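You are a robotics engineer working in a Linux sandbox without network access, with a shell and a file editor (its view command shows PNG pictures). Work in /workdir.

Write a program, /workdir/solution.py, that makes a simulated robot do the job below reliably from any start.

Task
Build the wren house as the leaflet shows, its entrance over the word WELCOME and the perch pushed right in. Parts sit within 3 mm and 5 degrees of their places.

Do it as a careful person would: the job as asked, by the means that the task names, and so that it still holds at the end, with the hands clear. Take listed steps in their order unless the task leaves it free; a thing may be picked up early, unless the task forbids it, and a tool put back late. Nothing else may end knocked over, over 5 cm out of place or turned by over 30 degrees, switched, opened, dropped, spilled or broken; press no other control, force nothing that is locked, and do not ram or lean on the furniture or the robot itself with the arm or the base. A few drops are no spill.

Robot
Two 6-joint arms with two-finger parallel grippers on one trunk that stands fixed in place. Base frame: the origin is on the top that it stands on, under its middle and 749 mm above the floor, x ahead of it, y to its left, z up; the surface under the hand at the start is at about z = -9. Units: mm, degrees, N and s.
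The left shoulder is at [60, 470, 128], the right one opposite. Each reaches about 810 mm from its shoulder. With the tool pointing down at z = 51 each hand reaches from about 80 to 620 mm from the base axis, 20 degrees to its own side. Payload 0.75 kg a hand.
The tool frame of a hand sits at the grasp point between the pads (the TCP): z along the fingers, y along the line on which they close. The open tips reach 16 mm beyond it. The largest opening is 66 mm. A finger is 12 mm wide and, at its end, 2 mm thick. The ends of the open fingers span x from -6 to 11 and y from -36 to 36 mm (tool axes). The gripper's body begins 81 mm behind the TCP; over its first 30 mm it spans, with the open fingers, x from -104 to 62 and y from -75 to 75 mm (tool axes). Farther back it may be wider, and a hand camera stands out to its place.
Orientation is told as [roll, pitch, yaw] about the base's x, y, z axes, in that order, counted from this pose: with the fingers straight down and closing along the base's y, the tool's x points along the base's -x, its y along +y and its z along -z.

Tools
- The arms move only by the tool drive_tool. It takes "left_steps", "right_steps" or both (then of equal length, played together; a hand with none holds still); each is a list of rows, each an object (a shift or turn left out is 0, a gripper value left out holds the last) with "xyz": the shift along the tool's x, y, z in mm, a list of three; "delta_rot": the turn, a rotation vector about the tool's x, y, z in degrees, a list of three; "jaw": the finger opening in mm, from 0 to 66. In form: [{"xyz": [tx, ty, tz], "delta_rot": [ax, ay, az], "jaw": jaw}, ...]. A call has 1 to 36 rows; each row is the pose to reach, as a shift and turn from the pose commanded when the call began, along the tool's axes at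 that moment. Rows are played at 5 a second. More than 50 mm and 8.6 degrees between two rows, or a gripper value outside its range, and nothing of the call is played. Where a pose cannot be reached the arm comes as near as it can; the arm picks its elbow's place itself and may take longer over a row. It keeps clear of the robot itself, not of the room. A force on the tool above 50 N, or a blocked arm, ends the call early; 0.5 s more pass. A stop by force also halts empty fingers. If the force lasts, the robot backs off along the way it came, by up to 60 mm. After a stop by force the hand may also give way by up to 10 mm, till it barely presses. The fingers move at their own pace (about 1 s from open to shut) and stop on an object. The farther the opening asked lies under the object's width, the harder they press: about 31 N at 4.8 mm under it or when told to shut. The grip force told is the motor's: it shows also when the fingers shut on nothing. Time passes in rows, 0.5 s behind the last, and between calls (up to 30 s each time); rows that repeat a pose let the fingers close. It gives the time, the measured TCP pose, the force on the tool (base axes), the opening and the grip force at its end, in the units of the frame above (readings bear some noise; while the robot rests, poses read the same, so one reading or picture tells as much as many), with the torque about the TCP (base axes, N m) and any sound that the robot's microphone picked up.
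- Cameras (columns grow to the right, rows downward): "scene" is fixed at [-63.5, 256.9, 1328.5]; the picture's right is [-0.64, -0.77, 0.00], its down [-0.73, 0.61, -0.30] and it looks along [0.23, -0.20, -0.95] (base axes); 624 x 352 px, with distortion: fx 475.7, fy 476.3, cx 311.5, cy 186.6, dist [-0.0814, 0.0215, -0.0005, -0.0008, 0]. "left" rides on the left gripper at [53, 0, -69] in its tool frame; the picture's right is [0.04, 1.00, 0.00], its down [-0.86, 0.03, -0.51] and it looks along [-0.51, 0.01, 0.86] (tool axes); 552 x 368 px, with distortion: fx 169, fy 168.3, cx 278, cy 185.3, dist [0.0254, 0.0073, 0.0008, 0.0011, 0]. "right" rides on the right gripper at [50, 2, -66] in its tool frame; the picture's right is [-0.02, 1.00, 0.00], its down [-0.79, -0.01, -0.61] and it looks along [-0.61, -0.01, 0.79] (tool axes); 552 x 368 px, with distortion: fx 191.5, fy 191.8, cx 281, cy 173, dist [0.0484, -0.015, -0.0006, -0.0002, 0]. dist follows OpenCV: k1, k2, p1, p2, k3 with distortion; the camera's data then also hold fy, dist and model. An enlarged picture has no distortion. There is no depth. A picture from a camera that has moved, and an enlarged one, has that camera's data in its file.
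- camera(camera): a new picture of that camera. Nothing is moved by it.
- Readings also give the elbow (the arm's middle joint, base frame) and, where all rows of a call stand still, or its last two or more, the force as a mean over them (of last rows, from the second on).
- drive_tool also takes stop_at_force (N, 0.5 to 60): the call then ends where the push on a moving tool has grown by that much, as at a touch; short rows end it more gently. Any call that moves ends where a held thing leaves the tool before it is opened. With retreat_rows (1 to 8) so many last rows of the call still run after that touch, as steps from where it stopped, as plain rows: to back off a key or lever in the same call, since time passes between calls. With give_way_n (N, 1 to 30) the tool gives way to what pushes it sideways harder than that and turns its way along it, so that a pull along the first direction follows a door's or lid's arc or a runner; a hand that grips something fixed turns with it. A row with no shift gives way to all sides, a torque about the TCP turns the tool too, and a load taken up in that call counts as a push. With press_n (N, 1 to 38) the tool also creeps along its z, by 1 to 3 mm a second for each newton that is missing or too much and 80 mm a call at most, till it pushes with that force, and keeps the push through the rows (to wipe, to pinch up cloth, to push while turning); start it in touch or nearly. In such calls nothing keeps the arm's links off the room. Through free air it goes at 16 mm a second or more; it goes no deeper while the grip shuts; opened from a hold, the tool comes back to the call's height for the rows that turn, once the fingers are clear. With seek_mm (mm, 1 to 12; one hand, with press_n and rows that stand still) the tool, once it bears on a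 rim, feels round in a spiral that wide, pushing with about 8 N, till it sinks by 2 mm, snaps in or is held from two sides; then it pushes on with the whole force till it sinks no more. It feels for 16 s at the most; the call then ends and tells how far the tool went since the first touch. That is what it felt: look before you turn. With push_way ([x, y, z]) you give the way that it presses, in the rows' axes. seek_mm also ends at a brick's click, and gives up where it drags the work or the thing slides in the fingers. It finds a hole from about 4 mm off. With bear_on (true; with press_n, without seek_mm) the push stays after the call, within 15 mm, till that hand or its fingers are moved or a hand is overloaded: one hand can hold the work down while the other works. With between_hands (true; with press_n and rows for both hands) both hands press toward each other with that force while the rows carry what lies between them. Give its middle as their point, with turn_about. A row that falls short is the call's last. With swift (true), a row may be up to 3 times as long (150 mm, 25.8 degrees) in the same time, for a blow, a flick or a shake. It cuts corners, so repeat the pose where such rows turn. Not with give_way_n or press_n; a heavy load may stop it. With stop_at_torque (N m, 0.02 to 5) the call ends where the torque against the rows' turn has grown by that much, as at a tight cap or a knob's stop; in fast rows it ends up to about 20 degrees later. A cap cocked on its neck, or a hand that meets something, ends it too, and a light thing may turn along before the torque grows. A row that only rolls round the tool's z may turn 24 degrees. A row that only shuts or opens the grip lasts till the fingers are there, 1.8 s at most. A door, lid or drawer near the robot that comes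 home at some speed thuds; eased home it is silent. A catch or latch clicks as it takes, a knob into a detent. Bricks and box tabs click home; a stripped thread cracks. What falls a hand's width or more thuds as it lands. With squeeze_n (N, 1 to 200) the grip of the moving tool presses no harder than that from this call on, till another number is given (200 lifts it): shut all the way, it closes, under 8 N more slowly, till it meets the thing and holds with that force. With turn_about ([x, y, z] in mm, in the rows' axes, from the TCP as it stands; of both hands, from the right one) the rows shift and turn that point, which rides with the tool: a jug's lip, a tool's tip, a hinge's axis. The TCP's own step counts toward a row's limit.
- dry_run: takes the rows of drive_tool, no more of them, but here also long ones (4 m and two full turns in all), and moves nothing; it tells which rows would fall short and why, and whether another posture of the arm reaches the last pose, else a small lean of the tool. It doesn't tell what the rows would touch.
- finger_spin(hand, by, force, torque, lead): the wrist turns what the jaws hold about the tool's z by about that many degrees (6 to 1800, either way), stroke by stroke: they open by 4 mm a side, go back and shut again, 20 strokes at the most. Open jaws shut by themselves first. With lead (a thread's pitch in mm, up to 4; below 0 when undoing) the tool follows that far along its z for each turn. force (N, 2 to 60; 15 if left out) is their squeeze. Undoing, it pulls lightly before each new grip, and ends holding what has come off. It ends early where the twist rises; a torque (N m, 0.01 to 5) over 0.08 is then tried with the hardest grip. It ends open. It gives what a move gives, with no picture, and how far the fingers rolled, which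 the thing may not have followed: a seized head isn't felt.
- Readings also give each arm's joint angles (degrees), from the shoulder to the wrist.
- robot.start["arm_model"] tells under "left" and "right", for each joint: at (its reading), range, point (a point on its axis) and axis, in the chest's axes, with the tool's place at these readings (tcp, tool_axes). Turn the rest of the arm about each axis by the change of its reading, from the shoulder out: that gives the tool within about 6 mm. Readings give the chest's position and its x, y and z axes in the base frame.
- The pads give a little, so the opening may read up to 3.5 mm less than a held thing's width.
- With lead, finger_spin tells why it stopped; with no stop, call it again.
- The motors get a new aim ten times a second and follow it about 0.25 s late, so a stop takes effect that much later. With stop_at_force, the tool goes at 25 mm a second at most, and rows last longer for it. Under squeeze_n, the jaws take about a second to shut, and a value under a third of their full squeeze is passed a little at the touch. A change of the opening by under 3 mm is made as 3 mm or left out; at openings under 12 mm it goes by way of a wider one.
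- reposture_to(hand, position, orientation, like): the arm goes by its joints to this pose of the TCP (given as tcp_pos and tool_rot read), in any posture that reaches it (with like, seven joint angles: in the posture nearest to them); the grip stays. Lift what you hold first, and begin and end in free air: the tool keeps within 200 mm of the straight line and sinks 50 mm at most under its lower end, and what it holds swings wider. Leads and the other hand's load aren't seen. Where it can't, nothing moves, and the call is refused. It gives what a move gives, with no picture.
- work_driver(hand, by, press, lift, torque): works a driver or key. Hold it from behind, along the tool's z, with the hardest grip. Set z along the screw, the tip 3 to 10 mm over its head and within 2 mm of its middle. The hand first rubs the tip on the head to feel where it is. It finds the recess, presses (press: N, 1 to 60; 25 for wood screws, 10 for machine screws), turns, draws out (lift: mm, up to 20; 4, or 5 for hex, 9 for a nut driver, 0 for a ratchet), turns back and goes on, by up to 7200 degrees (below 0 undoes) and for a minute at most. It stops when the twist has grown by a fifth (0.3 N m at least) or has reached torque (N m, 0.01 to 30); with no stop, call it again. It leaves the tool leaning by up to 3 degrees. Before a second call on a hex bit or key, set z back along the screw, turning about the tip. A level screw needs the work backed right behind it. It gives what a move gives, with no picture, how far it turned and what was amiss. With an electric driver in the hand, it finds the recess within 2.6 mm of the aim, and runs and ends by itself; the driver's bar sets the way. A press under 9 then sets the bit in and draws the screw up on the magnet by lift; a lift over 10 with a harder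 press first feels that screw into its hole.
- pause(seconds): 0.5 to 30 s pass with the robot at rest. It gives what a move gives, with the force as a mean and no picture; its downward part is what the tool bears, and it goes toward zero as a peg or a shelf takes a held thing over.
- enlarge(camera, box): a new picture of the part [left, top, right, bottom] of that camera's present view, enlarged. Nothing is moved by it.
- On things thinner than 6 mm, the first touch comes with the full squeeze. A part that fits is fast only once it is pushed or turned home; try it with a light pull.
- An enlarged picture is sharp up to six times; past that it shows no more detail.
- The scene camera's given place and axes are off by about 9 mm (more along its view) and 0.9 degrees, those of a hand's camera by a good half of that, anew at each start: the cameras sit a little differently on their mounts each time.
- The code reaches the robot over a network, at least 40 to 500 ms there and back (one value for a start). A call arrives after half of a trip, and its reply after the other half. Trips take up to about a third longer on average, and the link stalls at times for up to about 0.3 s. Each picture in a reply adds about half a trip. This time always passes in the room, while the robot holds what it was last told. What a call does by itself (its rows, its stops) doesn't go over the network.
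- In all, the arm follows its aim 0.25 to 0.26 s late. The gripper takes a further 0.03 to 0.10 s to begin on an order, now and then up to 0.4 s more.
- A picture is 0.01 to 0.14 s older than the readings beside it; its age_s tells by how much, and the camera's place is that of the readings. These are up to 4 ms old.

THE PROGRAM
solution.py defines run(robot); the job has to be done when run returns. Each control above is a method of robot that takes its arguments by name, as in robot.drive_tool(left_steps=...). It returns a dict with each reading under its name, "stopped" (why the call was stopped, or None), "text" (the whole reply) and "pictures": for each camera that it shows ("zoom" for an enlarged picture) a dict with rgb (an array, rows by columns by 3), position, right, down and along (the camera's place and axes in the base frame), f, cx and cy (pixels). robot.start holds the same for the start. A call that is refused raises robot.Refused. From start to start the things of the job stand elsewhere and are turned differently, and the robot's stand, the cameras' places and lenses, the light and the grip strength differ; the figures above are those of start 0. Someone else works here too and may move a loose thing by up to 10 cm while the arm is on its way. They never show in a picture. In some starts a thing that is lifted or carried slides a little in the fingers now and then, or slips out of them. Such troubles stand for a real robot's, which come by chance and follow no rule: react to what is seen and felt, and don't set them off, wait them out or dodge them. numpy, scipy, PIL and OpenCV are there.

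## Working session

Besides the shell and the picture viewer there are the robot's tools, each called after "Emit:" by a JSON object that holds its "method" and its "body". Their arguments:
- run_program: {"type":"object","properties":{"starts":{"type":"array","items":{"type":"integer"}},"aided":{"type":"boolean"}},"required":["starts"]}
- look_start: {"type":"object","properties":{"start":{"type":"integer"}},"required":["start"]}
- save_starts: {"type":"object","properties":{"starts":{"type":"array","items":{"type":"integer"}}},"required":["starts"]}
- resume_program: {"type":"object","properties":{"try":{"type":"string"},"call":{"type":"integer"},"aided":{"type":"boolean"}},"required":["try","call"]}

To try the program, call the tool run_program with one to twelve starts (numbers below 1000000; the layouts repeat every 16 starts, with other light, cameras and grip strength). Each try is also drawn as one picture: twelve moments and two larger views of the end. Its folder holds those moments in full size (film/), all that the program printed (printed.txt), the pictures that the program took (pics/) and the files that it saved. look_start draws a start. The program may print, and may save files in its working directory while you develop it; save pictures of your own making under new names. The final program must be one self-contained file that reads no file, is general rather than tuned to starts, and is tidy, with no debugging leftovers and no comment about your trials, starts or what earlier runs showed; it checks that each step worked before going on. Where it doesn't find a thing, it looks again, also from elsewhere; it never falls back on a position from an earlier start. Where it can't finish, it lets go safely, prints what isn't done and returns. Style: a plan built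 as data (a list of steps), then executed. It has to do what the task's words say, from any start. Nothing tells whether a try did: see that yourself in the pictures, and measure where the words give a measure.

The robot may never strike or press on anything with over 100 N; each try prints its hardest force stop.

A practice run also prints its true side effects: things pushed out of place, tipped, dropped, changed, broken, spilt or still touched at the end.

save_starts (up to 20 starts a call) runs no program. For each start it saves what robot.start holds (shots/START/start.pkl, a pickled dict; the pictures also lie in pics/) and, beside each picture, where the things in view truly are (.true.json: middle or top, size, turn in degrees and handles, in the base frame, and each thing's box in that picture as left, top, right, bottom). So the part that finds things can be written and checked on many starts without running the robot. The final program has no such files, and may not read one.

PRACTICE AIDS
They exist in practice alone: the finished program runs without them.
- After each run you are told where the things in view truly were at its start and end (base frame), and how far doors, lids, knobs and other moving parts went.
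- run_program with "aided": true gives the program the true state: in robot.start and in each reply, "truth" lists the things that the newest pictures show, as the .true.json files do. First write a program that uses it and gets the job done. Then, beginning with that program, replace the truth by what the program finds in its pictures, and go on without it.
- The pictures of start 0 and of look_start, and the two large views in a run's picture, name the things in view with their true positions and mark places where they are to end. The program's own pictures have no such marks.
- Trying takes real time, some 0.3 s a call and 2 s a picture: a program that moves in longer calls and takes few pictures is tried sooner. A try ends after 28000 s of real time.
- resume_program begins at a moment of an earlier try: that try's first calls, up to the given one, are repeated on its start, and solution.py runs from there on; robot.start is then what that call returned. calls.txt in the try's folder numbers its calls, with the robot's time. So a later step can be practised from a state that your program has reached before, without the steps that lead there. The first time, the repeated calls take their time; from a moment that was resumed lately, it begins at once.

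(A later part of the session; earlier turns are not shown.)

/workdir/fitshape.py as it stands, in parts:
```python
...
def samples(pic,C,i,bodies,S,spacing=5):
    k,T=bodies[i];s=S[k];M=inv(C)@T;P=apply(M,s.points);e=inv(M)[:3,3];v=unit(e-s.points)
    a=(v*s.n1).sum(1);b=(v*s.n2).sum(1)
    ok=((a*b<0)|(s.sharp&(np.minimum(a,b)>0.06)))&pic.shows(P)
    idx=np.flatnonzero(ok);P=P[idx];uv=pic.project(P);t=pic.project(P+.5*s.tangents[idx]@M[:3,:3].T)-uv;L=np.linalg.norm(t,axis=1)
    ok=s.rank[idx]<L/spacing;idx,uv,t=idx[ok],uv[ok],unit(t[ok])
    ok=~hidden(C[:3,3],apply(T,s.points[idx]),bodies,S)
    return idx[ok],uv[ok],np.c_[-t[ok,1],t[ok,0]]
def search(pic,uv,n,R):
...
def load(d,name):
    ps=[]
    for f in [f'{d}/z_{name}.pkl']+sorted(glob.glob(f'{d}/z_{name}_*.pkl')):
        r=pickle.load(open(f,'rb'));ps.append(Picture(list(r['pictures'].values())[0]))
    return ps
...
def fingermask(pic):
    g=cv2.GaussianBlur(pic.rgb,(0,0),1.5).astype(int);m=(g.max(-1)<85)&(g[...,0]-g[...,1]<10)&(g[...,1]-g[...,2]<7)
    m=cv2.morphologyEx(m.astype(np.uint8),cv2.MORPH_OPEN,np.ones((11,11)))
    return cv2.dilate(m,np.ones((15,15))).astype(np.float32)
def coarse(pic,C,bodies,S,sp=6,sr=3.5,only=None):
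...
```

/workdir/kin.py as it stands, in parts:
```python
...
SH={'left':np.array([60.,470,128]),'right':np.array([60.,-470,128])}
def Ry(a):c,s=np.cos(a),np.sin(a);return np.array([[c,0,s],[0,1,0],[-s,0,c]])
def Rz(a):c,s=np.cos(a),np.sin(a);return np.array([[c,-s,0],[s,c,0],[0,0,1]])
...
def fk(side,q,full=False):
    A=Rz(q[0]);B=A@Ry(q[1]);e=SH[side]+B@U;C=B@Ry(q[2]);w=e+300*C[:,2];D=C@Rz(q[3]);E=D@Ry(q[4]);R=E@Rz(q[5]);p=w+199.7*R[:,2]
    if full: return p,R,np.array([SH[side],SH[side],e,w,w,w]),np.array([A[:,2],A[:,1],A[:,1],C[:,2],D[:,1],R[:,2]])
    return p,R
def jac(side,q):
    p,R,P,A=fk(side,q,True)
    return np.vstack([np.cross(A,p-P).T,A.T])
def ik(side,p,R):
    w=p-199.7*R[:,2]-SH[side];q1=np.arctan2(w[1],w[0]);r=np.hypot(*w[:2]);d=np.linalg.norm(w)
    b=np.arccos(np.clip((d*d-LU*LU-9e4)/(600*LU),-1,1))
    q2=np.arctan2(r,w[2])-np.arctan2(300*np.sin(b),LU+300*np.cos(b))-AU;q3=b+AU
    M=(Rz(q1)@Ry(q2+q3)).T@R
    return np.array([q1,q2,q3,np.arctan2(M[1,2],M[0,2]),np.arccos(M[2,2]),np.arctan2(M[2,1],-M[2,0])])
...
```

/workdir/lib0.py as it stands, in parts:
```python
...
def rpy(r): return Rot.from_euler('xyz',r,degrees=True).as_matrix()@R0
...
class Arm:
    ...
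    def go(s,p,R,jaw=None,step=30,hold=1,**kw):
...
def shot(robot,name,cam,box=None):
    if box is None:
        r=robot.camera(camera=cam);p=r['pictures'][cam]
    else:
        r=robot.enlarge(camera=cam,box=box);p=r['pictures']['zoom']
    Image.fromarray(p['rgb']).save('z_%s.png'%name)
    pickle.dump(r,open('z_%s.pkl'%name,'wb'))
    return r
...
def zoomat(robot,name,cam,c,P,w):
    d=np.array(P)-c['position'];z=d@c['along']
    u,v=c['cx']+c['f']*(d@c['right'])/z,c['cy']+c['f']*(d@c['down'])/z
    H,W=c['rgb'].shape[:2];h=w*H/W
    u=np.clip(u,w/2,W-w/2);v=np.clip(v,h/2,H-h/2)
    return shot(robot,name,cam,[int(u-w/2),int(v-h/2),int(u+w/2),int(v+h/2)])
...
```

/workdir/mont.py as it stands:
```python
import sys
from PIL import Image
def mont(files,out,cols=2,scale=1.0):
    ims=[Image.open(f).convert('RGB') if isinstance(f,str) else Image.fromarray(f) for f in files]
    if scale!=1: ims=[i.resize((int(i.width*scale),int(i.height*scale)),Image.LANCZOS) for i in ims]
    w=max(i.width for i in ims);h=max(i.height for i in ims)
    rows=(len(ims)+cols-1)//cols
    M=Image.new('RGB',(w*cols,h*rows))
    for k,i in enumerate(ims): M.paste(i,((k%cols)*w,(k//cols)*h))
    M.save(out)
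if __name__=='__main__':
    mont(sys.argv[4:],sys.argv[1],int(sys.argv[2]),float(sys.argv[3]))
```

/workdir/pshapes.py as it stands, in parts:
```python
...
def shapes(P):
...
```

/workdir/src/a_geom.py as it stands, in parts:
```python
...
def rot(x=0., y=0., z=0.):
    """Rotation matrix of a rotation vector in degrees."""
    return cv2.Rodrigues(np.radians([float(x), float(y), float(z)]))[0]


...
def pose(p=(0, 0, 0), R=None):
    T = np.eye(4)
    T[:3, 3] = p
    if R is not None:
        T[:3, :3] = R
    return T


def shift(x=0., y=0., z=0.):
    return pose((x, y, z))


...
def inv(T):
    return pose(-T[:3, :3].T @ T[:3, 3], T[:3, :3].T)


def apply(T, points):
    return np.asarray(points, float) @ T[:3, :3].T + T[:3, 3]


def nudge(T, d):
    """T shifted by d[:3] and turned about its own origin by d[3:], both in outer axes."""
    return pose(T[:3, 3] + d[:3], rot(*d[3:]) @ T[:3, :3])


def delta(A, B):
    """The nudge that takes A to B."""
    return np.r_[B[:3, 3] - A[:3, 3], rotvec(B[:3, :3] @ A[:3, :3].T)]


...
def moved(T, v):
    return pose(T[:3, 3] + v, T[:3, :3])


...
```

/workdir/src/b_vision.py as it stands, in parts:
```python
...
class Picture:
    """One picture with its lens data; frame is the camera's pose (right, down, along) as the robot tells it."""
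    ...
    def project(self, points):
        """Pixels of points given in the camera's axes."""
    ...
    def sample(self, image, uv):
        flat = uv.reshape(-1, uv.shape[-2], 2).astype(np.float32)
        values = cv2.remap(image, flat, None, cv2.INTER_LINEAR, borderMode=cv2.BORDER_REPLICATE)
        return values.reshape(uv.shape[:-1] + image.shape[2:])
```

Emit:
{"method": "run_program", "body": {"starts": [11,27,43]}}

```text
start 11: the program ran to its end; ended at 228 s after 204 calls; force stops 0; side effects: none; picture: runs/009_start11/film.png
truly, at the start (base frame, mm): wren house floor middle [353.0, 23.0, 12.0], turned -92.0 degrees; entrance gable middle [391.0, 300.0, 65.0], turned 89.0 degrees; plain gable middle [456.0, 299.0, 65.0], turned -91.0 degrees; side board middle [322.0, 365.0, 24.0], turned 89.0 degrees; side board middle [387.0, 189.0, 24.0], turned -10.0 degrees; side board middle [262.0, 366.0, 24.0], turned -91.0 degrees; side board middle [260.0, 238.0, 24.0], turned -91.0 degrees; roof slat middle [416.0, -151.0, 16.0], turned -84.0 degrees; roof slat middle [410.0, -216.0, 16.0], turned 89.0 degrees; roof slat middle [400.0, -273.0, 16.0], turned 93.0 degrees; roof slat middle [414.0, -345.0, 16.0], turned 94.0 degrees; ridge beam middle [227.0, -219.0, 24.0], turned 96.0 degrees; chimney pot middle [298.0, -202.0, 21.0], turned 119.0 degrees; perch middle [259.0, -330.0, 9.0], turned 81.0 degrees; roof rack middle [343.0, -245.0, 3.0], turned -91.0 degrees; wall rack middle [356.0, 300.0, 6.0], turned -91.0 degrees
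truly, at the end (base frame, mm): wren house floor middle [353.0, 23.0, 12.0], turned -92.0 degrees; entrance gable middle [391.0, 300.0, 65.0], turned 89.0 degrees; plain gable middle [456.0, 299.0, 65.0], turned -91.0 degrees; side board middle [322.0, 365.0, 24.0], turned 89.0 degrees; side board middle [387.0, 189.0, 24.0], turned -10.0 degrees; side board middle [262.0, 366.0, 24.0], turned -91.0 degrees; side board middle [260.0, 238.0, 24.0], turned -91.0 degrees; roof slat middle [416.0, -151.0, 16.0], turned -84.0 degrees; roof slat middle [410.0, -216.0, 16.0], turned 89.0 degrees; roof slat middle [400.0, -273.0, 16.0], turned 93.0 degrees; roof slat middle [414.0, -345.0, 16.0], turned 94.0 degrees; ridge beam middle [227.0, -219.0, 24.0], turned 96.0 degrees; chimney pot middle [298.0, -202.0, 21.0], turned 119.0 degrees; perch middle [259.0, -330.0, 9.0], turned 81.0 degrees; wall rack middle [356.0, 300.0, 6.0], turned -91.0 degrees; roof rack middle [343.0, -245.0, 3.0], turned -91.0 degrees

start 27: the program ran to its end; ended at 238 s after 204 calls; force stops 0; side effects: none; picture: runs/009_start27/film.png
truly, at the start (base frame, mm): wren house floor middle [353.0, 23.0, 12.0], turned -92.0 degrees; entrance gable middle [391.0, 300.0, 65.0], turned 89.0 degrees; plain gable middle [456.0, 299.0, 65.0], turned -91.0 degrees; side board middle [322.0, 365.0, 24.0], turned 89.0 degrees; side board middle [387.0, 189.0, 24.0], turned -10.0 degrees; side board middle [262.0, 366.0, 24.0], turned -91.0 degrees; side board middle [260.0, 238.0, 24.0], turned -91.0 degrees; roof slat middle [416.0, -151.0, 16.0], turned -84.0 degrees; roof slat middle [410.0, -216.0, 16.0], turned 89.0 degrees; roof slat middle [400.0, -273.0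, 16.0], turned 93.0 degrees; roof slat middle [414.0, -345.0, 16.0], turned 94.0 degrees; ridge beam middle [227.0, -219.0, 24.0], turned 96.0 degrees; chimney pot middle [298.0, -202.0, 21.0], turned 119.0 degrees; perch middle [259.0, -330.0, 9.0], turned 81.0 degrees; wall rack middle [356.0, 300.0, 6.0], turned -91.0 degrees; wren house leaflet middle [617.0, 27.0, 128.0], turned -91.0 degrees
truly, at the end (base frame, mm): wren house floor middle [353.0, 23.0, 12.0], turned -92.0 degrees; entrance gable middle [391.0, 300.0, 65.0], turned 89.0 degrees; plain gable middle [456.0, 299.0, 65.0], turned -91.0 degrees; side board middle [322.0, 365.0, 24.0], turned 89.0 degrees; side board middle [387.0, 189.0, 24.0], turned -10.0 degrees; side board middle [262.0, 366.0, 24.0], turned -91.0 degrees; side board middle [260.0, 238.0, 24.0], turned -91.0 degrees; roof slat middle [416.0, -151.0, 16.0], turned -84.0 degrees; roof slat middle [410.0, -216.0, 16.0], turned 89.0 degrees; roof slat middle [400.0, -273.0, 16.0], turned 93.0 degrees; roof slat middle [414.0, -345.0, 16.0], turned 94.0 degrees; ridge beam middle [227.0, -219.0, 24.0], turned 96.0 degrees; chimney pot middle [298.0, -202.0, 21.0], turned 119.0 degrees; perch middle [259.0, -330.0, 9.0], turned 81.0 degrees; wall rack middle [356.0, 300.0, 6.0], turned -91.0 degrees; roof rack middle [343.0, -245.0, 3.0], turned -91.0 degrees

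start 43: the program ran to its end; ended at 216 s after 204 calls; force stops 0; side effects: none; picture: runs/009_start43/film.png
truly, at the start (base frame, mm): wren house floor middle [353.0, 23.0, 12.0], turned -92.0 degrees; entrance gable middle [391.0, 300.0, 65.0], turned 89.0 degrees; plain gable middle [456.0, 299.0, 65.0], turned -91.0 degrees; side board middle [322.0, 365.0, 24.0], turned 89.0 degrees; side board middle [387.0, 189.0, 24.0], turned -10.0 degrees; side board middle [262.0, 366.0, 24.0], turned -91.0 degrees; side board middle [260.0, 238.0, 24.0], turned -91.0 degrees; roof slat middle [416.0, -151.0, 16.0], turned -84.0 degrees; roof slat middle [410.0, -216.0, 16.0], turned 89.0 degrees; roof slat middle [400.0, -273.0, 16.0], turned 93.0 degrees; roof slat middle [414.0, -345.0, 16.0], turned 94.0 degrees; ridge beam middle [227.0, -219.0, 24.0], turned 96.0 degrees; chimney pot middle [298.0, -202.0, 21.0], turned 119.0 degrees; perch middle [259.0, -330.0, 9.0], turned 81.0 degrees; wall rack middle [356.0, 300.0, 6.0], turned -91.0 degrees; roof rack middle [343.0, -245.0, 3.0], turned -91.0 degrees
truly, at the end (base frame, mm): wren house floor middle [353.0, 23.0, 12.0], turned -92.0 degrees; entrance gable middle [391.0, 300.0, 65.0], turned 89.0 degrees; plain gable middle [456.0, 299.0, 65.0], turned -91.0 degrees; side board middle [322.0, 365.0, 24.0], turned 89.0 degrees; side board middle [387.0, 189.0, 24.0], turned -10.0 degrees; side board middle [262.0, 366.0, 24.0], turned -91.0 degrees; side board middle [260.0, 238.0, 24.0], turned -91.0 degrees; roof slat middle [416.0, -151.0, 16.0], turned -84.0 degrees; roof slat middle [410.0, -216.0, 16.0], turned 89.0 degrees; roof slat middle [400.0, -273.0,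 16.0], turned 93.0 degrees; roof slat middle [414.0, -345.0, 16.0], turned 94.0 degrees; ridge beam middle [227.0, -219.0, 24.0], turned 96.0 degrees; chimney pot middle [298.0, -202.0, 21.0], turned 119.0 degrees; perch middle [259.0, -330.0, 9.0], turned 81.0 degrees; wall rack middle [356.0, 300.0, 6.0], turned -91.0 degrees; roof rack middle [343.0, -245.0, 3.0], turned -91.0 degrees
```

```bash
cd /workdir; stat -c '%y %n' runs/009_start*/log.pkl runs/009_start*/solution.py; cat > camposes.py <<'EOF'
import os
os.environ['OPENBLAS_NUM_THREADS']='1'
from fitshape import *
cv2.setNumThreads(1)
views,bodies,P=pickle.load(open('ba2.pkl','rb'));S={k:f() for k,f in shapes(P).items()}
def camfit(pic,C):
    fm=fingermask(pic)
    for R in(8,6,4,3,3):
        Js=[];os_=[];ws=[]
        for i,(k,T) in enumerate(bodies):
            idx,uv,n=samples(pic,C,i,bodies,S,4)
            if len(idx)<4: continue
            off,w=search(pic,uv,n,R);vis=(1-pic.sample(fm,uv[None])[0]);w=w*vis/(1+(off/max(.5,R/6))**2)
            W=apply(T,S[k].points[idx]);iC=inv(C)
            G=np.stack([((pic.project(apply(iC,W+.01*e))-uv)*n).sum(1)/.01 for e in np.eye(3)],1)
            Js.append(-np.c_[G,np.radians(np.cross(W-C[:3,3],G))][vis>.5]);os_.append(off[vis>.5]);ws.append(w[vis>.5])
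        J=np.vstack(Js);off=np.concatenate(os_);w=np.concatenate(ws);H=(J.T*w)@J+np.eye(6)*.01
        C=nudge(C,np.linalg.solve(H,J.T@(w*off)))
    return C,w.mean(),H
def job(d):
    log=pickle.load(open(d+'/log.pkl','rb'));out=[];last={}
    for side,tag,cp,cR,r,p in log:
        pic=Picture(p);cands=[camfit(pic,coarse(pic,pic.frame@last.get(side,np.eye(4)),bodies,S,*( (3,1.5) if side in last else (6,4))))]
        if cands[0][1]<.45: cands.append(camfit(pic,coarse(pic,pic.frame,bodies,S)))
        C,q,H=max(cands,key=lambda c:c[1])
        if q>.4: last[side]=inv(pic.frame)@C
        out.append((side,tag,pose(cp,cR),r,pic.frame,C,q,H))
    pickle.dump(out,open(d+'/cams.pkl','wb'));print(d,np.percentile([o[6] for o in out],[0,10,50,100]))
from multiprocessing import Pool
Pool(2).map(job,sys.argv[1:])
EOF
time python3 camposes.py runs/009_start*; cat > calfit.py <<'EOF'
from fitshape import *
import kin
from lib0 import rpy
from scipy.optimize import least_squares
def grav(q):
    a=np.sin(q[1]+kin.AU);b=np.sin(q[1]+q[2]);p,R,Pp,A=kin.fk('left',q,True)
    t=np.cross(R[:,2]*.09*.9,[0,0,-9.8])
    g=A@t;g[2]+=9.8*.3*b*(.9+.45);g[1]+=9.8*.3*b*(.9+.45)+9.8*.306*a*(1.8+.5);return g
def data(d,side):
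    D=[o for o in pickle.load(open(d+'/cams.pkl','rb')) if o[0]==side and o[6]>.4]
    M=np.mean([inv(pose(o[3][side+'_tcp_pos'],rpy(o[3][side+'_tool_rot'])))@o[4] for o in D],0);u,_,vt=np.linalg.svd(M[:3,:3]);M[:3,:3]=u@vt
    Q=[];QC=[];TAU=[]
    for o in D:
        T=o[4]@inv(M);q=kin.ik(side,T[:3,3],T[:3,:3]);Q.append(q);QC.append(kin.ik(side,o[2][:3,3],o[2][:3,:3]))
        J=kin.jac(side,q);TAU.append(J[:3].T@o[3][side+'_force']/1000+J[3:].T@o[3][side+'_ft_torque'])
    return D,M,np.array(Q),np.array(QC),np.array(TAU)
if __name__=='__main__':
  for d in sorted(glob.glob('runs/009_*')):
    for side in('left','right'):
        D,M,Q,QC,TAU=data(d,side);G=np.array([grav(q) for q in Q]);E=np.degrees(QC-Q);E-=E.mean(0)
        for name,feats in(('off',[]),('grav',[G]),('grav+e',[G,E]),('grav+tau',[G,TAU])):
            def res(x):
                dq=x[6:12]+sum(f*x[12+6*j:18+6*j] for j,f in enumerate(feats))+0*Q
                return np.r_[np.ravel([delta(pose(*kin.fk(side,q+np.radians(e)))@nudge(M,x[:6]),o[5])*[1,1,1,4,4,4] for o,q,e in zip(D,Q,dq)]),x*.2]
            s=least_squares(res,np.zeros(12+6*len(feats)),loss='soft_l1');r=s.fun[:6*len(D)].reshape(-1,6)/[1,1,1,4,4,4]
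            print(d[-2:],side,name,len(D),'rms',r.std(0),'x',s.x if feats else '')
EOF
python3 calfit.py
```

```text
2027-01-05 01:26:52.691195308 +0000 runs/009_start11/log.pkl
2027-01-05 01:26:52.599195305 +0000 runs/009_start27/log.pkl
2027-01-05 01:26:38.323194783 +0000 runs/009_start43/log.pkl
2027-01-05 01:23:25.140606294 +0000 runs/009_start11/solution.py
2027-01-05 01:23:25.817677754 +0000 runs/009_start27/solution.py
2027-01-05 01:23:25.904818388 +0000 runs/009_start43/solution.py
runs/009_start27 [0.39 0.48 0.53 0.64]
runs/009_start43 [0.42 0.49 0.57 0.74]
11 left off 47 rms [1.77 0.71 1.04 0.13 0.35 0.06] x 
11 left grav 47 rms [1.77 0.71 0.94 0.13 0.34 0.07] x [ 7.83  2.58 -1.9  -0.07  0.29  0.89  0.3  -0.4   3.48 -0.66 -0.27  5.27 -0.   -0.01 -0.72 -0.19  0.53  0.  ]
11 left grav+e 47 rms [1.74 0.71 0.93 0.13 0.34 0.07] x [ 7.79  2.53 -1.83 -0.05  0.29  0.92  0.3  -0.38  3.7  -0.65 -0.27  5.25 -0.   -0.02 -0.78 -0.17  0.58  0.   -0.06 -0.01  0.03 -0.03 -0.1  -0.03]
11 left grav+tau 47 rms [1.75 0.7  0.93 0.13 0.33 0.07] x [ 7.83  2.59 -1.77 -0.07  0.29  0.89  0.3  -0.4   3.67 -0.66 -0.25  5.28 -0.   -0.02 -0.78 -0.17  0.58  0.   -0.04  0.01 -0.01 -0.03  0.01 -0.95]
11 right off 49 rms [0.92 1.05 1.88 0.15 0.17 0.08] x 
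11 right grav 49 rms [0.78 1.31 0.96 0.22 0.2  0.09] x [-2.84 -1.14 -4.48  0.33  0.65 -0.76 -0.4   1.4  -3.63 -0.53  2.43 -1.4  -0.   -0.1   0.66 -0.63 -1.29  0.  ]
11 right grav+e 49 rms [0.78 1.26 0.94 0.22 0.17 0.09] x [-2.87 -1.13 -4.48  0.31  0.54 -0.76 -0.4   1.38 -4.23 -0.51  2.51 -1.4  -0.   -0.09  0.8  -0.77 -1.35 -0.    0.15 -0.02 -0.13  0.31 -0.25 -0.  ]
11 right grav+tau 49 rms [0.79 1.29 0.96 0.21 0.19 0.1 ] x [-2.95 -1.19 -4.63  0.33  0.63 -0.74 -0.38  1.38 -3.19 -0.52  2.41 -1.41  0.   -0.1   0.56 -0.57 -1.28  0.    0.05  0.04 -0.02 -0.13  0.03  0.09]
27 left off 47 rms [0.59 0.41 0.58 0.11 0.17 0.06] x 
27 left grav 47 rms [0.58 0.41 0.57 0.11 0.17 0.06] x [ 3.87  4.2  -1.78  0.26 -0.12  0.73  0.4  -0.45  0.67 -0.78 -0.14  5.91  0.   -0.   -0.06  0.11 -0.07  0.  ]
27 left grav+e 47 rms [0.58 0.41 0.55 0.1  0.16 0.06] x [ 3.81  4.17 -1.8   0.25 -0.18  0.74  0.41 -0.46  0.67 -0.8  -0.11  5.9   0.    0.   -0.06  0.06 -0.12  0.    0.08  0.04  0.06  0.2   0.    0.03]
27 left grav+tau 47 rms [0.58 0.41 0.57 0.11 0.17 0.06] x [ 3.87  4.2  -1.74  0.26 -0.12  0.73  0.4  -0.45  0.5  -0.78 -0.13  5.91  0.   -0.   -0.02  0.13 -0.11 -0.   -0.01 -0.    0.   -0.03 -0.01 -0.23]
27 right off 49 rms [0.98 1.01 1.63 0.15 0.16 0.07] x 
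27 right grav 49 rms [0.88 1.18 0.78 0.2  0.16 0.08] x [ 6.08 -1.61 -5.63  0.09 -0.42 -0.1  -0.32  1.35 -4.71 -0.56  2.61 -1.67 -0.   -0.08  0.89 -0.2  -1.12  0.  ]
27 right grav+e 49 rms [0.85 1.15 0.79 0.2  0.16 0.07] x [ 5.96 -1.57 -5.45  0.07 -0.45 -0.12 -0.33  1.29 -5.39 -0.56  2.67 -1.65 -0.   -0.07  1.06 -0.24 -1.25 -0.   -0.09  0.03 -0.04  0.12 -0.14 -0.09]
27 right grav+tau 49 rms [0.86 1.17 0.78 0.19 0.16 0.08] x [ 5.99 -1.65 -5.82  0.09 -0.42 -0.08 -0.31  1.33 -4.33 -0.56  2.57 -1.68 -0.   -0.08  0.8  -0.18 -1.1   0.    0.07  0.02 -0.01  0.05  0.01  0.44]
43 left off 49 rms [1.87 0.99 0.86 0.11 0.27 0.15] x 
43 left grav 49 rms [1.84 0.96 0.73 0.14 0.26 0.15] x [-1.07  1.87 -3.1   0.31 -0.06  1.98  0.47 -0.27  2.2  -0.86 -0.2   4.51  0.   -0.03 -0.43 -0.18  0.13  0.  ]
43 left grav+e 49 rms [1.85 0.97 0.73 0.14 0.25 0.15] x [-1.17  1.85 -3.03  0.32 -0.12  1.99  0.47 -0.27  2.09 -0.87 -0.15  4.5   0.   -0.03 -0.41 -0.26  0.11 -0.    0.03  0.   -0.02  0.21 -0.1   0.09]
43 left grav+tau 49 rms [1.86 0.96 0.72 0.14 0.25 0.16] x [-1.05  1.87 -3.02  0.31 -0.06  1.98  0.47 -0.27  1.93 -0.86 -0.18  4.51  0.   -0.03 -0.37 -0.15  0.06  0.   -0.01  0.01  0.01 -0.12 -0.01  0.03]
43 right off 49 rms [0.64 1.06 1.79 0.12 0.14 0.09] x 
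43 right grav 49 rms [0.57 1.24 0.92 0.19 0.17 0.09] x [-1.44 -0.22 -5.5  -0.51  0.32 -0.67 -0.43  1.22 -5.04 -0.58  2.52 -0.95 -0.   -0.07  0.99 -0.47 -1.35  0.  ]
43 right grav+e 49 rms [0.57 1.24 0.92 0.17 0.14 0.08] x [-1.58 -0.19 -5.34 -0.56  0.23 -0.68 -0.43  1.16 -5.51 -0.57  2.62 -0.94 -0.   -0.06  1.1  -0.48 -1.37 -0.    0.02 -0.02 -0.18  0.26 -0.33 -0.06]
43 right grav+tau 49 rms [0.56 1.19 0.93 0.17 0.17 0.1 ] x [-1.52 -0.27 -5.58 -0.51  0.32 -0.64 -0.41  1.19 -4.73 -0.57  2.5  -0.97  0.   -0.07  0.91 -0.43 -1.31  0.    0.06  0.05 -0.02  0.13  0.01 -0.07]
real	1m17.999s
user	1m57.223s
sys	0m0.821s
```

```bash
cd /workdir; cat > calfit2.py <<'EOF'
from calfit import *
def tw(side,q,x):
    # general per-link small misplacements: x is 6x6 in link frames
    A=kin.Rz(q[0]);B=A@kin.Ry(q[1]);C=B@kin.Ry(q[2]);Dd=C@kin.Rz(q[3]);E=Dd@kin.Ry(q[4]);p,R,Pp,_=kin.fk(side,q,True)
    d=np.zeros(6)
    for F,o,v in zip((np.eye(3),A,B,C,Dd,E),Pp,x):
        w=F@v[3:];d[:3]+=F@v[:3]+np.cross(np.radians(w),p-o);d[3:]+=w
    return d
for d in sorted(glob.glob('runs/009_*')):
    for side in('left','right'):
        D,M,Q,QC,TAU=data(d,side);G=np.array([grav(q) for q in Q]);Qm=Q-Q.mean(0);G-=G.mean(0);big=np.array([o[1]=='big' for o in D])
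        for name,feats,links in(('gain',[Qm],0),('quad',[Qm,Qm**2],0),('base',[],1),('base+gain',[Qm],1),('links',[],6),('links+g',[G],6)):
            def res(x):
                dq=x[6:12]+sum(f*x[12+6*j:18+6*j] for j,f in enumerate(feats))+0*Q
                return np.r_[np.ravel([delta(nudge(pose(*kin.fk(side,q+np.radians(e))),tw(side,q,x[12+6*len(feats):].reshape(-1,6)) if links else np.zeros(6))@nudge(M,x[:6]),o[5])*[1,1,1,4,4,4] for o,q,e in zip(D,Q,dq)]),x*.2]
            s=least_squares(res,np.zeros(12+6*len(feats)+6*links),loss='soft_l1',max_nfev=15);r=s.fun[:6*len(D)].reshape(-1,6)/[1,1,1,4,4,4]
            print(d[-2:],side,name,'big',np.median(abs(r[big]),0)*1.5,'rnd',r[~big].std(0)[:3],s.x[6:] if name in('gain',) else '')
EOF
python3 calfit2.py
```

```text
11 left gain big [0.83 0.36 0.98 0.11 0.22 0.11] rnd [0.84 0.7  0.82] [ 0.31 -0.64  0.59 -0.62 -0.09  5.15  0.36 -0.18 -0.32  0.15 -0.29  0.06]
11 left quad big [0.83 0.36 0.94 0.11 0.22 0.11] rnd [0.84 0.71 0.82] 
11 left base big [0.66 0.65 0.83 0.09 0.23 0.07] rnd [0.84 0.71 0.81] 
11 left base+gain big [0.79 0.52 0.77 0.08 0.25 0.06] rnd [0.84 0.7  0.82] 
11 left links big [0.71 0.33 0.73 0.1  0.22 0.07] rnd [0.81 0.73 0.8 ] 
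11 left links+g big [0.58 0.35 0.83 0.09 0.21 0.07] rnd [0.8  0.73 0.79] 
11 right gain big [1.6  1.76 1.14 0.41 0.34 0.11] rnd [0.47 0.49 0.41] [-0.35  0.8  -1.2  -0.49  2.5  -1.61 -0.07 -0.14  0.69  0.34  0.8   0.05]
11 right quad big [1.39 1.59 0.99 0.32 0.32 0.1 ] rnd [0.46 0.51 0.41] 
11 right base big [0.58 0.78 0.43 0.11 0.2  0.06] rnd [0.47 0.48 0.42] 
11 right base+gain big [0.75 0.48 0.38 0.11 0.14 0.07] rnd [0.47 0.48 0.42] 
11 right links big [0.66 0.55 0.4  0.11 0.12 0.03] rnd [0.47 0.48 0.42] 
11 right links+g big [0.65 0.57 0.43 0.11 0.14 0.04] rnd [0.47 0.48 0.42] 
27 left gain big [0.82 0.43 0.63 0.1  0.12 0.06] rnd [0.19 0.17 0.23] [ 0.42 -0.47  0.53 -0.77 -0.23  5.87 -0.04 -0.1  -0.15 -0.04 -0.01  0.04]
27 left quad big [0.68 0.51 0.63 0.09 0.12 0.06] rnd [0.19 0.17 0.23] 
27 left base big [0.74 0.48 0.35 0.09 0.14 0.07] rnd [0.2  0.17 0.24] 
27 left base+gain big [0.7  0.49 0.34 0.09 0.08 0.06] rnd [0.2  0.17 0.23] 
27 left links big [0.76 0.31 0.29 0.07 0.12 0.07] rnd [0.21 0.17 0.24] 
27 left links+g big [0.62 0.3  0.33 0.1  0.12 0.08] rnd [0.22 0.17 0.24] 
27 right gain big [1.29 1.38 0.69 0.25 0.21 0.09] rnd [0.35 0.43 0.37] [-0.29  0.85 -1.34 -0.55  2.66 -1.8  -0.12 -0.18  0.57  0.04  0.64 -0.01]
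27 right quad big [1.27 1.37 0.47 0.22 0.27 0.08] rnd [0.36 0.45 0.36] 
27 right base big [0.72 0.69 0.82 0.08 0.17 0.04] rnd [0.34 0.41 0.37] 
27 right base+gain big [0.62 0.58 0.53 0.1  0.17 0.06] rnd [0.34 0.4  0.38] 
27 right links big [0.68 0.62 0.51 0.1  0.17 0.04] rnd [0.33 0.38 0.39] 
27 right links+g big [0.64 0.59 0.48 0.1  0.14 0.05] rnd [0.33 0.39 0.39] 
43 left gain big [0.68 0.63 1.17 0.22 0.2  0.07] rnd [0.31 0.26 0.23] [ 0.47 -0.57  0.49 -0.83 -0.13  4.41  0.21 -0.24 -0.21  0.17 -0.13  0.07]
43 left quad big [0.69 0.77 1.2  0.24 0.19 0.07] rnd [0.31 0.27 0.23] 
43 left base big [0.73 0.4  0.97 0.15 0.2  0.09] rnd [0.31 0.26 0.23] 
43 left base+gain big [0.69 0.44 1.   0.12 0.17 0.05] rnd [0.31 0.26 0.23] 
43 left links big [0.72 0.38 1.01 0.12 0.13 0.05] rnd [0.3  0.26 0.24] 
43 left links+g big [1.83 1.45 1.05 0.22 0.38 0.1 ] rnd [0.29 0.25 0.24] 
43 right gain big [1.09 1.38 1.16 0.3  0.29 0.09] rnd [0.18 0.25 0.27] [-0.38  0.76 -1.27 -0.54  2.59 -1.13 -0.03 -0.06  0.7   0.28  0.76  0.08]
43 right quad big [0.94 1.04 0.66 0.23 0.3  0.12] rnd [0.18 0.26 0.26] 
43 right base big [0.63 1.16 0.61 0.09 0.16 0.1 ] rnd [0.18 0.24 0.27] 
43 right base+gain big [0.65 0.6  0.58 0.11 0.14 0.14] rnd [0.18 0.24 0.27] 
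43 right links big [0.41 0.47 0.51 0.11 0.1  0.07] rnd [0.18 0.26 0.28] 
43 right links+g big [0.44 0.47 0.52 0.11 0.12 0.07] rnd [0.18 0.26 0.28] 
```

```bash
cd /workdir
python3 - <<'EOF'
from calfit import *
out={}
for side in('left','right'):
    D,M,Q,QC,TAU=data('runs/009_start27',side)
    def tool(x,q): 
        B=shift(*kin.SH[side]);return nudge(B,x[12:])@inv(B)@pose(*kin.fk(side,q+np.radians(x[6:12])))
    def res(x): return np.r_[np.ravel([delta(tool(x,q)@nudge(M,x[:6]),o[5])*[1,1,1,4,4,4] for o,q in zip(D,Q)]),x*np.r_[[.2]*3,[2]*3,[.2]*9,[1]*3]]
    s=least_squares(res,np.zeros(18),loss='soft_l1');print(side,s.x);out[side]=s.x
pickle.dump(out,open('cal27.pkl','wb'))
EOF
cat lib0.py kin.py src/a_geom.py | sed "s/^        print(s.side,'cmd'.*$/        pass/" > solution.py; cat >> solution.py <<'EOF'
cal=pickle.load(open('/workdir/cal27.pkl','rb'))
def toread(side,T):
    x=cal[side];B=shift(*SH[side]);T=inv(nudge(B,x[12:])@inv(B))@T
    return fk(side,ik(side,T[:3,3],T[:3,:3])-np.radians(x[6:12]))
def servo(a,T,n=3,**kw):
    p,R=toread(a.side,T);a.go(p,R,**kw);q=ik(a.side,p,R)
    for i in range(n): a.go(*fk(a.side,ik(a.side,a.cp,a.cR)+q-ik(a.side,a.p,a.R)))
    return (a.p-p).round(1)
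def run(robot):
    L=Arm(robot,'left');Rr=Arm(robot,'right');log=[]
    L.go([250,300,250],rpy([0,0,0]))
    Rr.go([230,-20,150.],rpy([0,0,70]));q0=ik('right',Rr.cp,Rr.cR)
    for d in np.r_[np.arange(0,1.6,.1),np.arange(1.6,-1.6,-.2),np.arange(-1.6,-2.1,-.05),np.arange(-2,1.5,.4)]:
        Rr.go(*fk('right',q0+np.radians(d)*np.array([1,1,-1,1,1,1])),hold=0);log.append((Rr.cp,Rr.cR,Rr.r))
    pickle.dump(log,open('log.pkl','wb'))
    F=pose((353,23,16),rot(z=-92));peg=apply(F,(30,-41.7,0));v=F[:3,3]-peg;yaw=np.degrees(np.arctan2(v[1],v[0]))+90
    def fl(n):
        r=shot(robot,n,'left');print(n,[(t['centre'],t['yaw'],t['tilt']) for t in r['truth'] if 'floor' in t['name']],Rr.r['right_gripper_width'],Rr.r['right_finger_force'],Rr.r['stopped'])
        zoomat(robot,n+'z','left',r['pictures']['left'],Rr.p,150)
    L.go([190,110,90],rpy([0,-35,-50]))
    G=pose(peg+[0,0,17.5],rpy([0,0,yaw]))
    print(servo(Rr,moved(G,(0,0,30)),jaw=24),servo(Rr,G,5,step=5));fl('a')
    Rr.go(Rr.cp,Rr.cR,jaw=0,hold=4);fl('b')
    L.go([190,200,120],rpy([0,-35,-60]))
    servo(Rr,moved(G,(0,0,60)),0,step=5);fl('c')
    servo(Rr,nudge(G,[-80,-10,60,0,0,-45]),0,step=5);fl('d')
    servo(Rr,nudge(G,[-100,0,60,0,0,-90]),0,step=5);fl('e')
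    servo(Rr,nudge(G,[-100,30,0,0,0,-90]),2,step=5);Rr.go(Rr.cp,Rr.cR,jaw=24,hold=4)
    servo(Rr,nudge(G,[-100,30,100,0,0,-90]),0);fl('f')
EOF
```

```text
left [ 3.92  3.41 -2.09  0.18 -0.21  0.01  0.35 -0.63  0.29 -0.67 -0.03  6.59 -0.41  0.1  -0.55  0.13  0.32  0.01]
right [ 7.37 -0.48 -4.55  0.12 -0.43 -0.01  0.22 -0.12 -0.54 -0.78  2.7  -1.22  6.2   0.89 -1.02 -0.01  0.3   0.01]
```

Emit:
{"method": "run_program", "body": {"starts": [27], "aided": true}}

```text
start 27: the program ran to its end; ended at 96 s after 86 calls; force stops 0; side effects: none; picture: runs/010_start27/film.png
truly, at the start (base frame, mm): wren house floor middle [353.0, 23.0, 12.0], turned -92.0 degrees; entrance gable middle [391.0, 300.0, 65.0], turned 89.0 degrees; plain gable middle [456.0, 299.0, 65.0], turned -91.0 degrees; side board middle [322.0, 365.0, 24.0], turned 89.0 degrees; side board middle [387.0, 189.0, 24.0], turned -10.0 degrees; side board middle [262.0, 366.0, 24.0], turned -91.0 degrees; side board middle [260.0, 238.0, 24.0], turned -91.0 degrees; roof slat middle [416.0, -151.0, 16.0], turned -84.0 degrees; roof slat middle [410.0, -216.0, 16.0], turned 89.0 degrees; roof slat middle [400.0, -273.0, 16.0], turned 93.0 degrees; roof slat middle [414.0, -345.0, 16.0], turned 94.0 degrees; ridge beam middle [227.0, -219.0, 24.0], turned 96.0 degrees; chimney pot middle [298.0, -202.0, 21.0], turned 119.0 degrees; perch middle [259.0, -330.0, 9.0], turned 81.0 degrees; wall rack middle [356.0, 300.0, 6.0], turned -91.0 degrees; wren house leaflet middle [617.0, 27.0, 128.0], turned -91.0 degrees
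truly, at the end (base frame, mm): wren house floor middle [240.0, -18.0, 12.0], turned 177.0 degrees; entrance gable middle [391.0, 300.0, 65.0], turned 89.0 degrees; plain gable middle [456.0, 299.0, 65.0], turned -91.0 degrees; side board middle [322.0, 365.0, 24.0], turned 89.0 degrees; side board middle [387.0, 189.0, 24.0], turned -10.0 degrees; side board middle [262.0, 366.0, 24.0], turned -91.0 degrees; side board middle [260.0, 238.0, 24.0], turned -91.0 degrees; roof slat middle [416.0, -151.0, 16.0], turned -84.0 degrees; roof slat middle [410.0, -216.0, 16.0], turned 89.0 degrees; roof slat middle [400.0, -273.0, 16.0], turned 93.0 degrees; roof slat middle [414.0, -345.0, 16.0], turned 94.0 degrees; ridge beam middle [227.0, -219.0, 24.0], turned 96.0 degrees; chimney pot middle [298.0, -202.0, 21.0], turned 119.0 degrees; perch middle [259.0, -330.0, 9.0], turned 81.0 degrees; wall rack middle [356.0, 300.0, 6.0], turned -91.0 degrees; roof rack middle [343.0, -245.0, 3.0], turned -91.0 degrees
[ 1.4  0.7 -0.6] [1.8 1.8 0.2]
a [([353.0, 23.0, 12.0], -92.0, 0)] 23.8 0.0 None
b [([354.0, 25.0, 12.0], -92.0, 0)] 5.1 27.3 None
c [([352.0, 20.0, 51.0], -93.0, 3)] 5.1 27.6 None
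d [([281.0, -27.0, 58.0], -138.0, 2)] 5.3 27.1 None
e [([239.0, -50.0, 62.0], 177.0, 1)] 5.3 26.6 None
f [([240.0, -18.0, 12.0], 177.0, 0)] 24.2 0.0 None
```

```bash
cd /workdir
python3 - <<'EOF'
from lib0 import *; from kin import *
np.set_printoptions(suppress=True,linewidth=250,precision=2)
log=pickle.load(open('runs/010_start27/log.pkl','rb'))
E=np.array([np.degrees(ik('right',cp,cR)-ik('right',np.array(r['right_tcp_pos']),rpy(r['right_tool_rot']))) for cp,cR,r in log])
for j in range(6): print(j,' '.join('%d'%round(e*100) for e in E[:,j]))
EOF
cd runs/010_start27; python3 ../../mont.py /tmp/m.png 3 1 z_az.png z_bz.png z_cz.png z_a.png z_d.png z_f.png
```

```text
0 -9 -4 7 13 1 11 7 1 11 2 -1 4 3 3 -6 -6 -1 -26 -35 -29 -18 -29 -16 -8 -25 -18 -31 -15 -6 -9 1 -23 -15 -20 -18 -21 -26 -15 -16 -14 -17 -9 -4 -1 8 7 3 4 -2 3 13
1 64 66 40 42 49 59 52 61 57 39 44 37 36 41 27 42 31 12 -9 -31 -51 -69 -83 -119 -125 -128 -130 -122 -131 -128 -137 -130 -135 -140 -95 -97 -102 -108 -113 -116 -120 -126 -121 -76 -35 0 43 72 61 56 55
2 10 -11 -24 -29 -42 -52 -53 -56 -43 -27 -23 -24 -10 -19 -5 -17 -10 10 45 53 72 60 66 79 54 47 66 56 45 40 61 59 70 75 2 -1 4 11 17 21 24 28 23 -23 -58 -6 -47 -68 -62 -53 -62
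3 19 30 10 20 30 40 40 50 20 30 39 49 59 29 38 48 58 37 18 18 9 9 -10 -20 11 -9 1 1 -19 -10 -30 20 -1 -6 8 3 -2 -7 -12 -17 -22 -27 -22 18 18 38 29 19 50 40 9
4 -4 25 24 26 24 34 21 25 26 8 10 7 5 20 9 17 11 -10 -44 -31 -50 -40 -53 -41 -39 -38 -46 -33 -32 -9 -31 -34 -50 -55 0 1 -4 -11 -16 -22 -26 -29 -24 16 38 -9 26 56 51 37 48
5 -21 -16 -2 14 2 12 8 3 15 6 -7 8 7 -1 -10 -11 -5 -30 -40 -44 -34 -36 -33 -25 -36 -19 -45 -30 -22 -27 -17 -38 -41 -46 -38 -41 -46 -34 -35 -33 -37 -29 -24 -11 23 26 27 -8 -13 6 20
```

View /tmp/m.png

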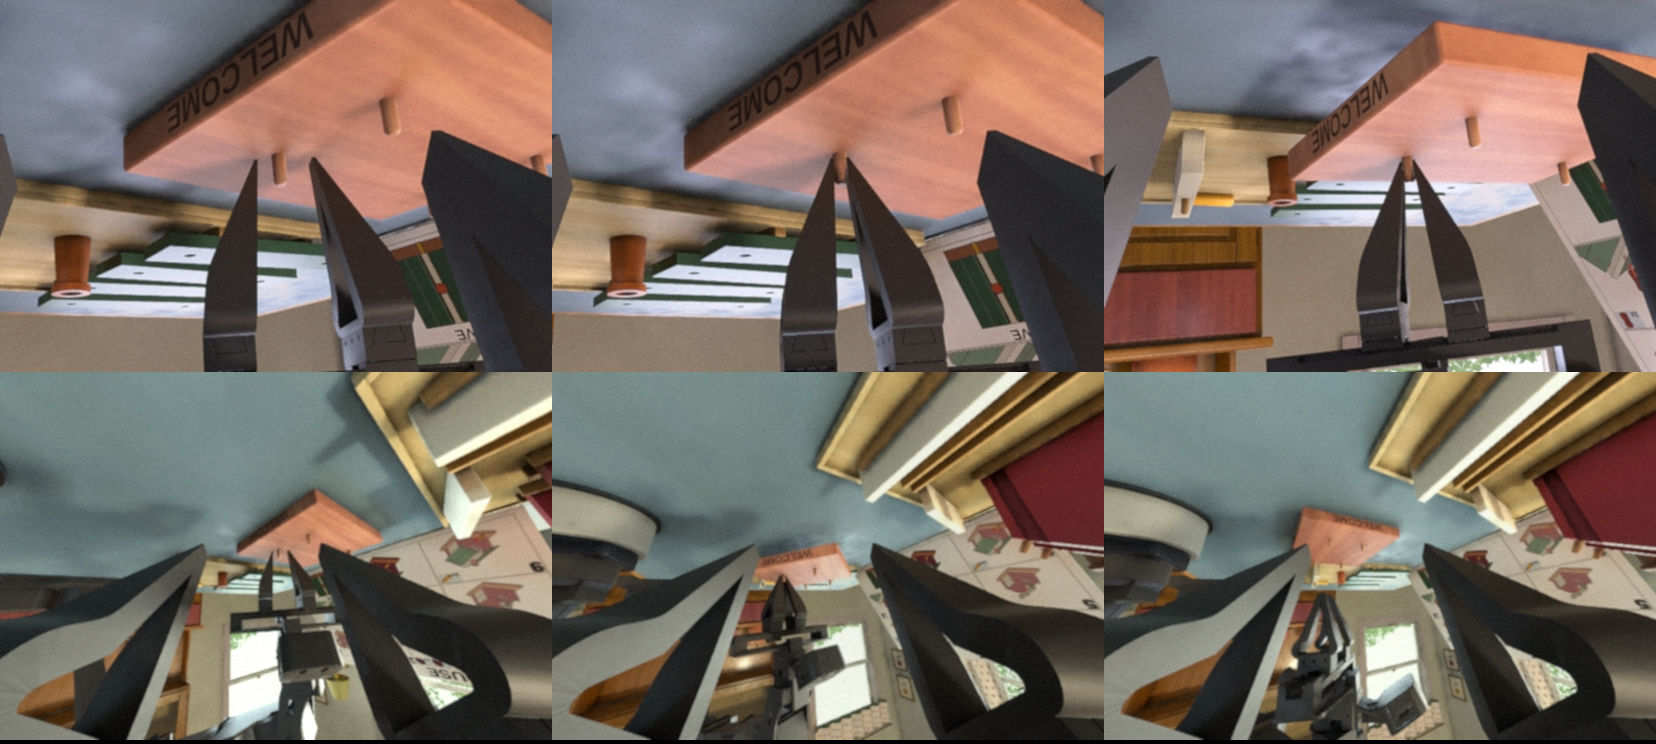

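```bash
cd /workdir
sed -i '/^def run/,$d' solution.py; cat >> solution.py <<'EOF'
def run(robot):
    L=Arm(robot,'left');Rr=Arm(robot,'right');log=[]
    Rr.go([250,-250,250],rpy([0,0,0]))
    Rr.go([200,-120,230],rpy([0,-65,90]))
    L.go([250,250,250],rpy([0,0,0]))
    for k,(r,jaw) in enumerate([([0,0,0],66),([0,0,-90],66),([0,0,90],30),([-80,0,0],66)]):
        T=pose([200,260 if k<3 else 100,200 if k<3 else 280],rpy(r));servo(L,T,1,jaw=jaw,hold=5)
        pickle.dump(L.r,open('m_h%d.pkl'%k,'wb'))
        c=shot(robot,'h%d'%k,'right')['pictures']['right']
        zoomat(robot,'h%d_0'%k,'right',c,apply(T,(0,0,-110)),276)
        zoomat(robot,'h%d_1'%k,'right',c,apply(T,(0,0,-30)),120)
    L.go([250,250,250],rpy([0,0,0]))
    Rr.go([200,0,60],rpy([0,35,90]))
    for k,jaw in enumerate([66,45,25,5]):
        Rr.go(Rr.cp,Rr.cR,jaw=jaw,hold=6);pickle.dump(Rr.r,open('m_j%d.pkl'%k,'wb'));shot(robot,'j%d'%k,'right');shot(robot,'j%d_0'%k,'right',[138,92,414,276]);print(Rr.r['right_gripper_width'])
EOF
cat > gv.py <<'EOF'
from calfit import *
cal=pickle.load(open('cal27.pkl','rb'));d=sorted(glob.glob('runs/*_start27/m_h0.pkl'))[-1][:-9]
def tools(r,side):
    x=cal[side];T=pose(r[side+'_tcp_pos'],rpy(r[side+'_tool_rot']));B=shift(*kin.SH[side])
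    return T,nudge(B,x[12:])@inv(B)@pose(*kin.fk(side,kin.ik(side,T[:3,3],T[:3,:3])+np.radians(x[6:12])))
def hview(k,j):
    r=pickle.load(open(d+'/m_h%d.pkl'%k,'rb'));pic=load(d,'h%d'%k)[j];T0,T=tools(r,'right');C=T@nudge(inv(T0)@pic.frame,cal['right'][:6])
    return pic,inv(C)@tools(r,'left')[1],r['left_gripper_width']
if __name__=='__main__':
  ims=[]
  for k,j,ax,bx in[(0,1,0,2),(1,1,1,2),(3,1,1,0),(0,2,0,2),(1,2,1,2),(2,1,1,2)]:
    pic,M,_=hview(k,j);im=cv2.resize((255*(pic.rgb/255.)**.55).astype(np.uint8),None,fx=2,fy=2,interpolation=cv2.INTER_CUBIC);st=20 if j==1 else 10
    for a in range(-120,121,st):
        for b in range(-240 if bx==2 else -120,21 if bx==2 else 81,st):
            P=np.array([0,0,-90.]);P[ax]=a;P[bx]=b;u=tuple(np.round(pic.project(apply(M,P))*2).astype(int));cv2.circle(im,u,2,(255,0,0) if a and b else (0,255,0),-1)
            if a==(-120 if j==1 else -50) : cv2.putText(im,str(b),(u[0]-45,u[1]),0,.5,(255,255,0),2)
    ims.append(im[:,230:870])
  mont(ims,'/tmp/m.png',3,1)
EOF
```

```text
(no output)
```

Emit:
{"method": "run_program", "body": {"starts": [27], "aided": true}}

```text
start 27: the program ran to its end; ended at 50 s after 37 calls; force stops 0; side effects: none; picture: runs/011_start27/film.png
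truly, at the start (base frame, mm): wren house floor middle [353.0, 23.0, 12.0], turned -92.0 degrees; entrance gable middle [391.0, 300.0, 65.0], turned 89.0 degrees; plain gable middle [456.0, 299.0, 65.0], turned -91.0 degrees; side board middle [322.0, 365.0, 24.0], turned 89.0 degrees; side board middle [387.0, 189.0, 24.0], turned -10.0 degrees; side board middle [262.0, 366.0, 24.0], turned -91.0 degrees; side board middle [260.0, 238.0, 24.0], turned -91.0 degrees; roof slat middle [416.0, -151.0, 16.0], turned -84.0 degrees; roof slat middle [410.0, -216.0, 16.0], turned 89.0 degrees; roof slat middle [400.0, -273.0, 16.0], turned 93.0 degrees; roof slat middle [414.0, -345.0, 16.0], turned 94.0 degrees; ridge beam middle [227.0, -219.0, 24.0], turned 96.0 degrees; chimney pot middle [298.0, -202.0, 21.0], turned 119.0 degrees; perch middle [259.0, -330.0, 9.0], turned 81.0 degrees; wall rack middle [356.0, 300.0, 6.0], turned -91.0 degrees; wren house leaflet middle [617.0, 27.0, 128.0], turned -91.0 degrees
truly, at the end (base frame, mm): wren house floor middle [353.0, 23.0, 12.0], turned -92.0 degrees; entrance gable middle [391.0, 300.0, 65.0], turned 89.0 degrees; plain gable middle [456.0, 299.0, 65.0], turned -91.0 degrees; side board middle [322.0, 365.0, 24.0], turned 89.0 degrees; side board middle [387.0, 189.0, 24.0], turned -10.0 degrees; side board middle [262.0, 366.0, 24.0], turned -91.0 degrees; side board middle [260.0, 238.0, 24.0], turned -91.0 degrees; roof slat middle [416.0, -151.0, 16.0], turned -84.0 degrees; roof slat middle [410.0, -216.0, 16.0], turned 89.0 degrees; roof slat middle [400.0, -273.0, 16.0], turned 93.0 degrees; roof slat middle [414.0, -345.0, 16.0], turned 94.0 degrees; ridge beam middle [227.0, -219.0, 24.0], turned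 96.0 degrees; chimney pot middle [298.0, -202.0, 21.0], turned 119.0 degrees; perch middle [259.0, -330.0, 9.0], turned 81.0 degrees; wall rack middle [356.0, 300.0, 6.0], turned -91.0 degrees; roof rack middle [343.0, -245.0, 3.0], turned -91.0 degrees
65.9
45.0
25.0
6.1
```

```bash
cd /workdir; python3 gv.py
```

```text
(no output)
```

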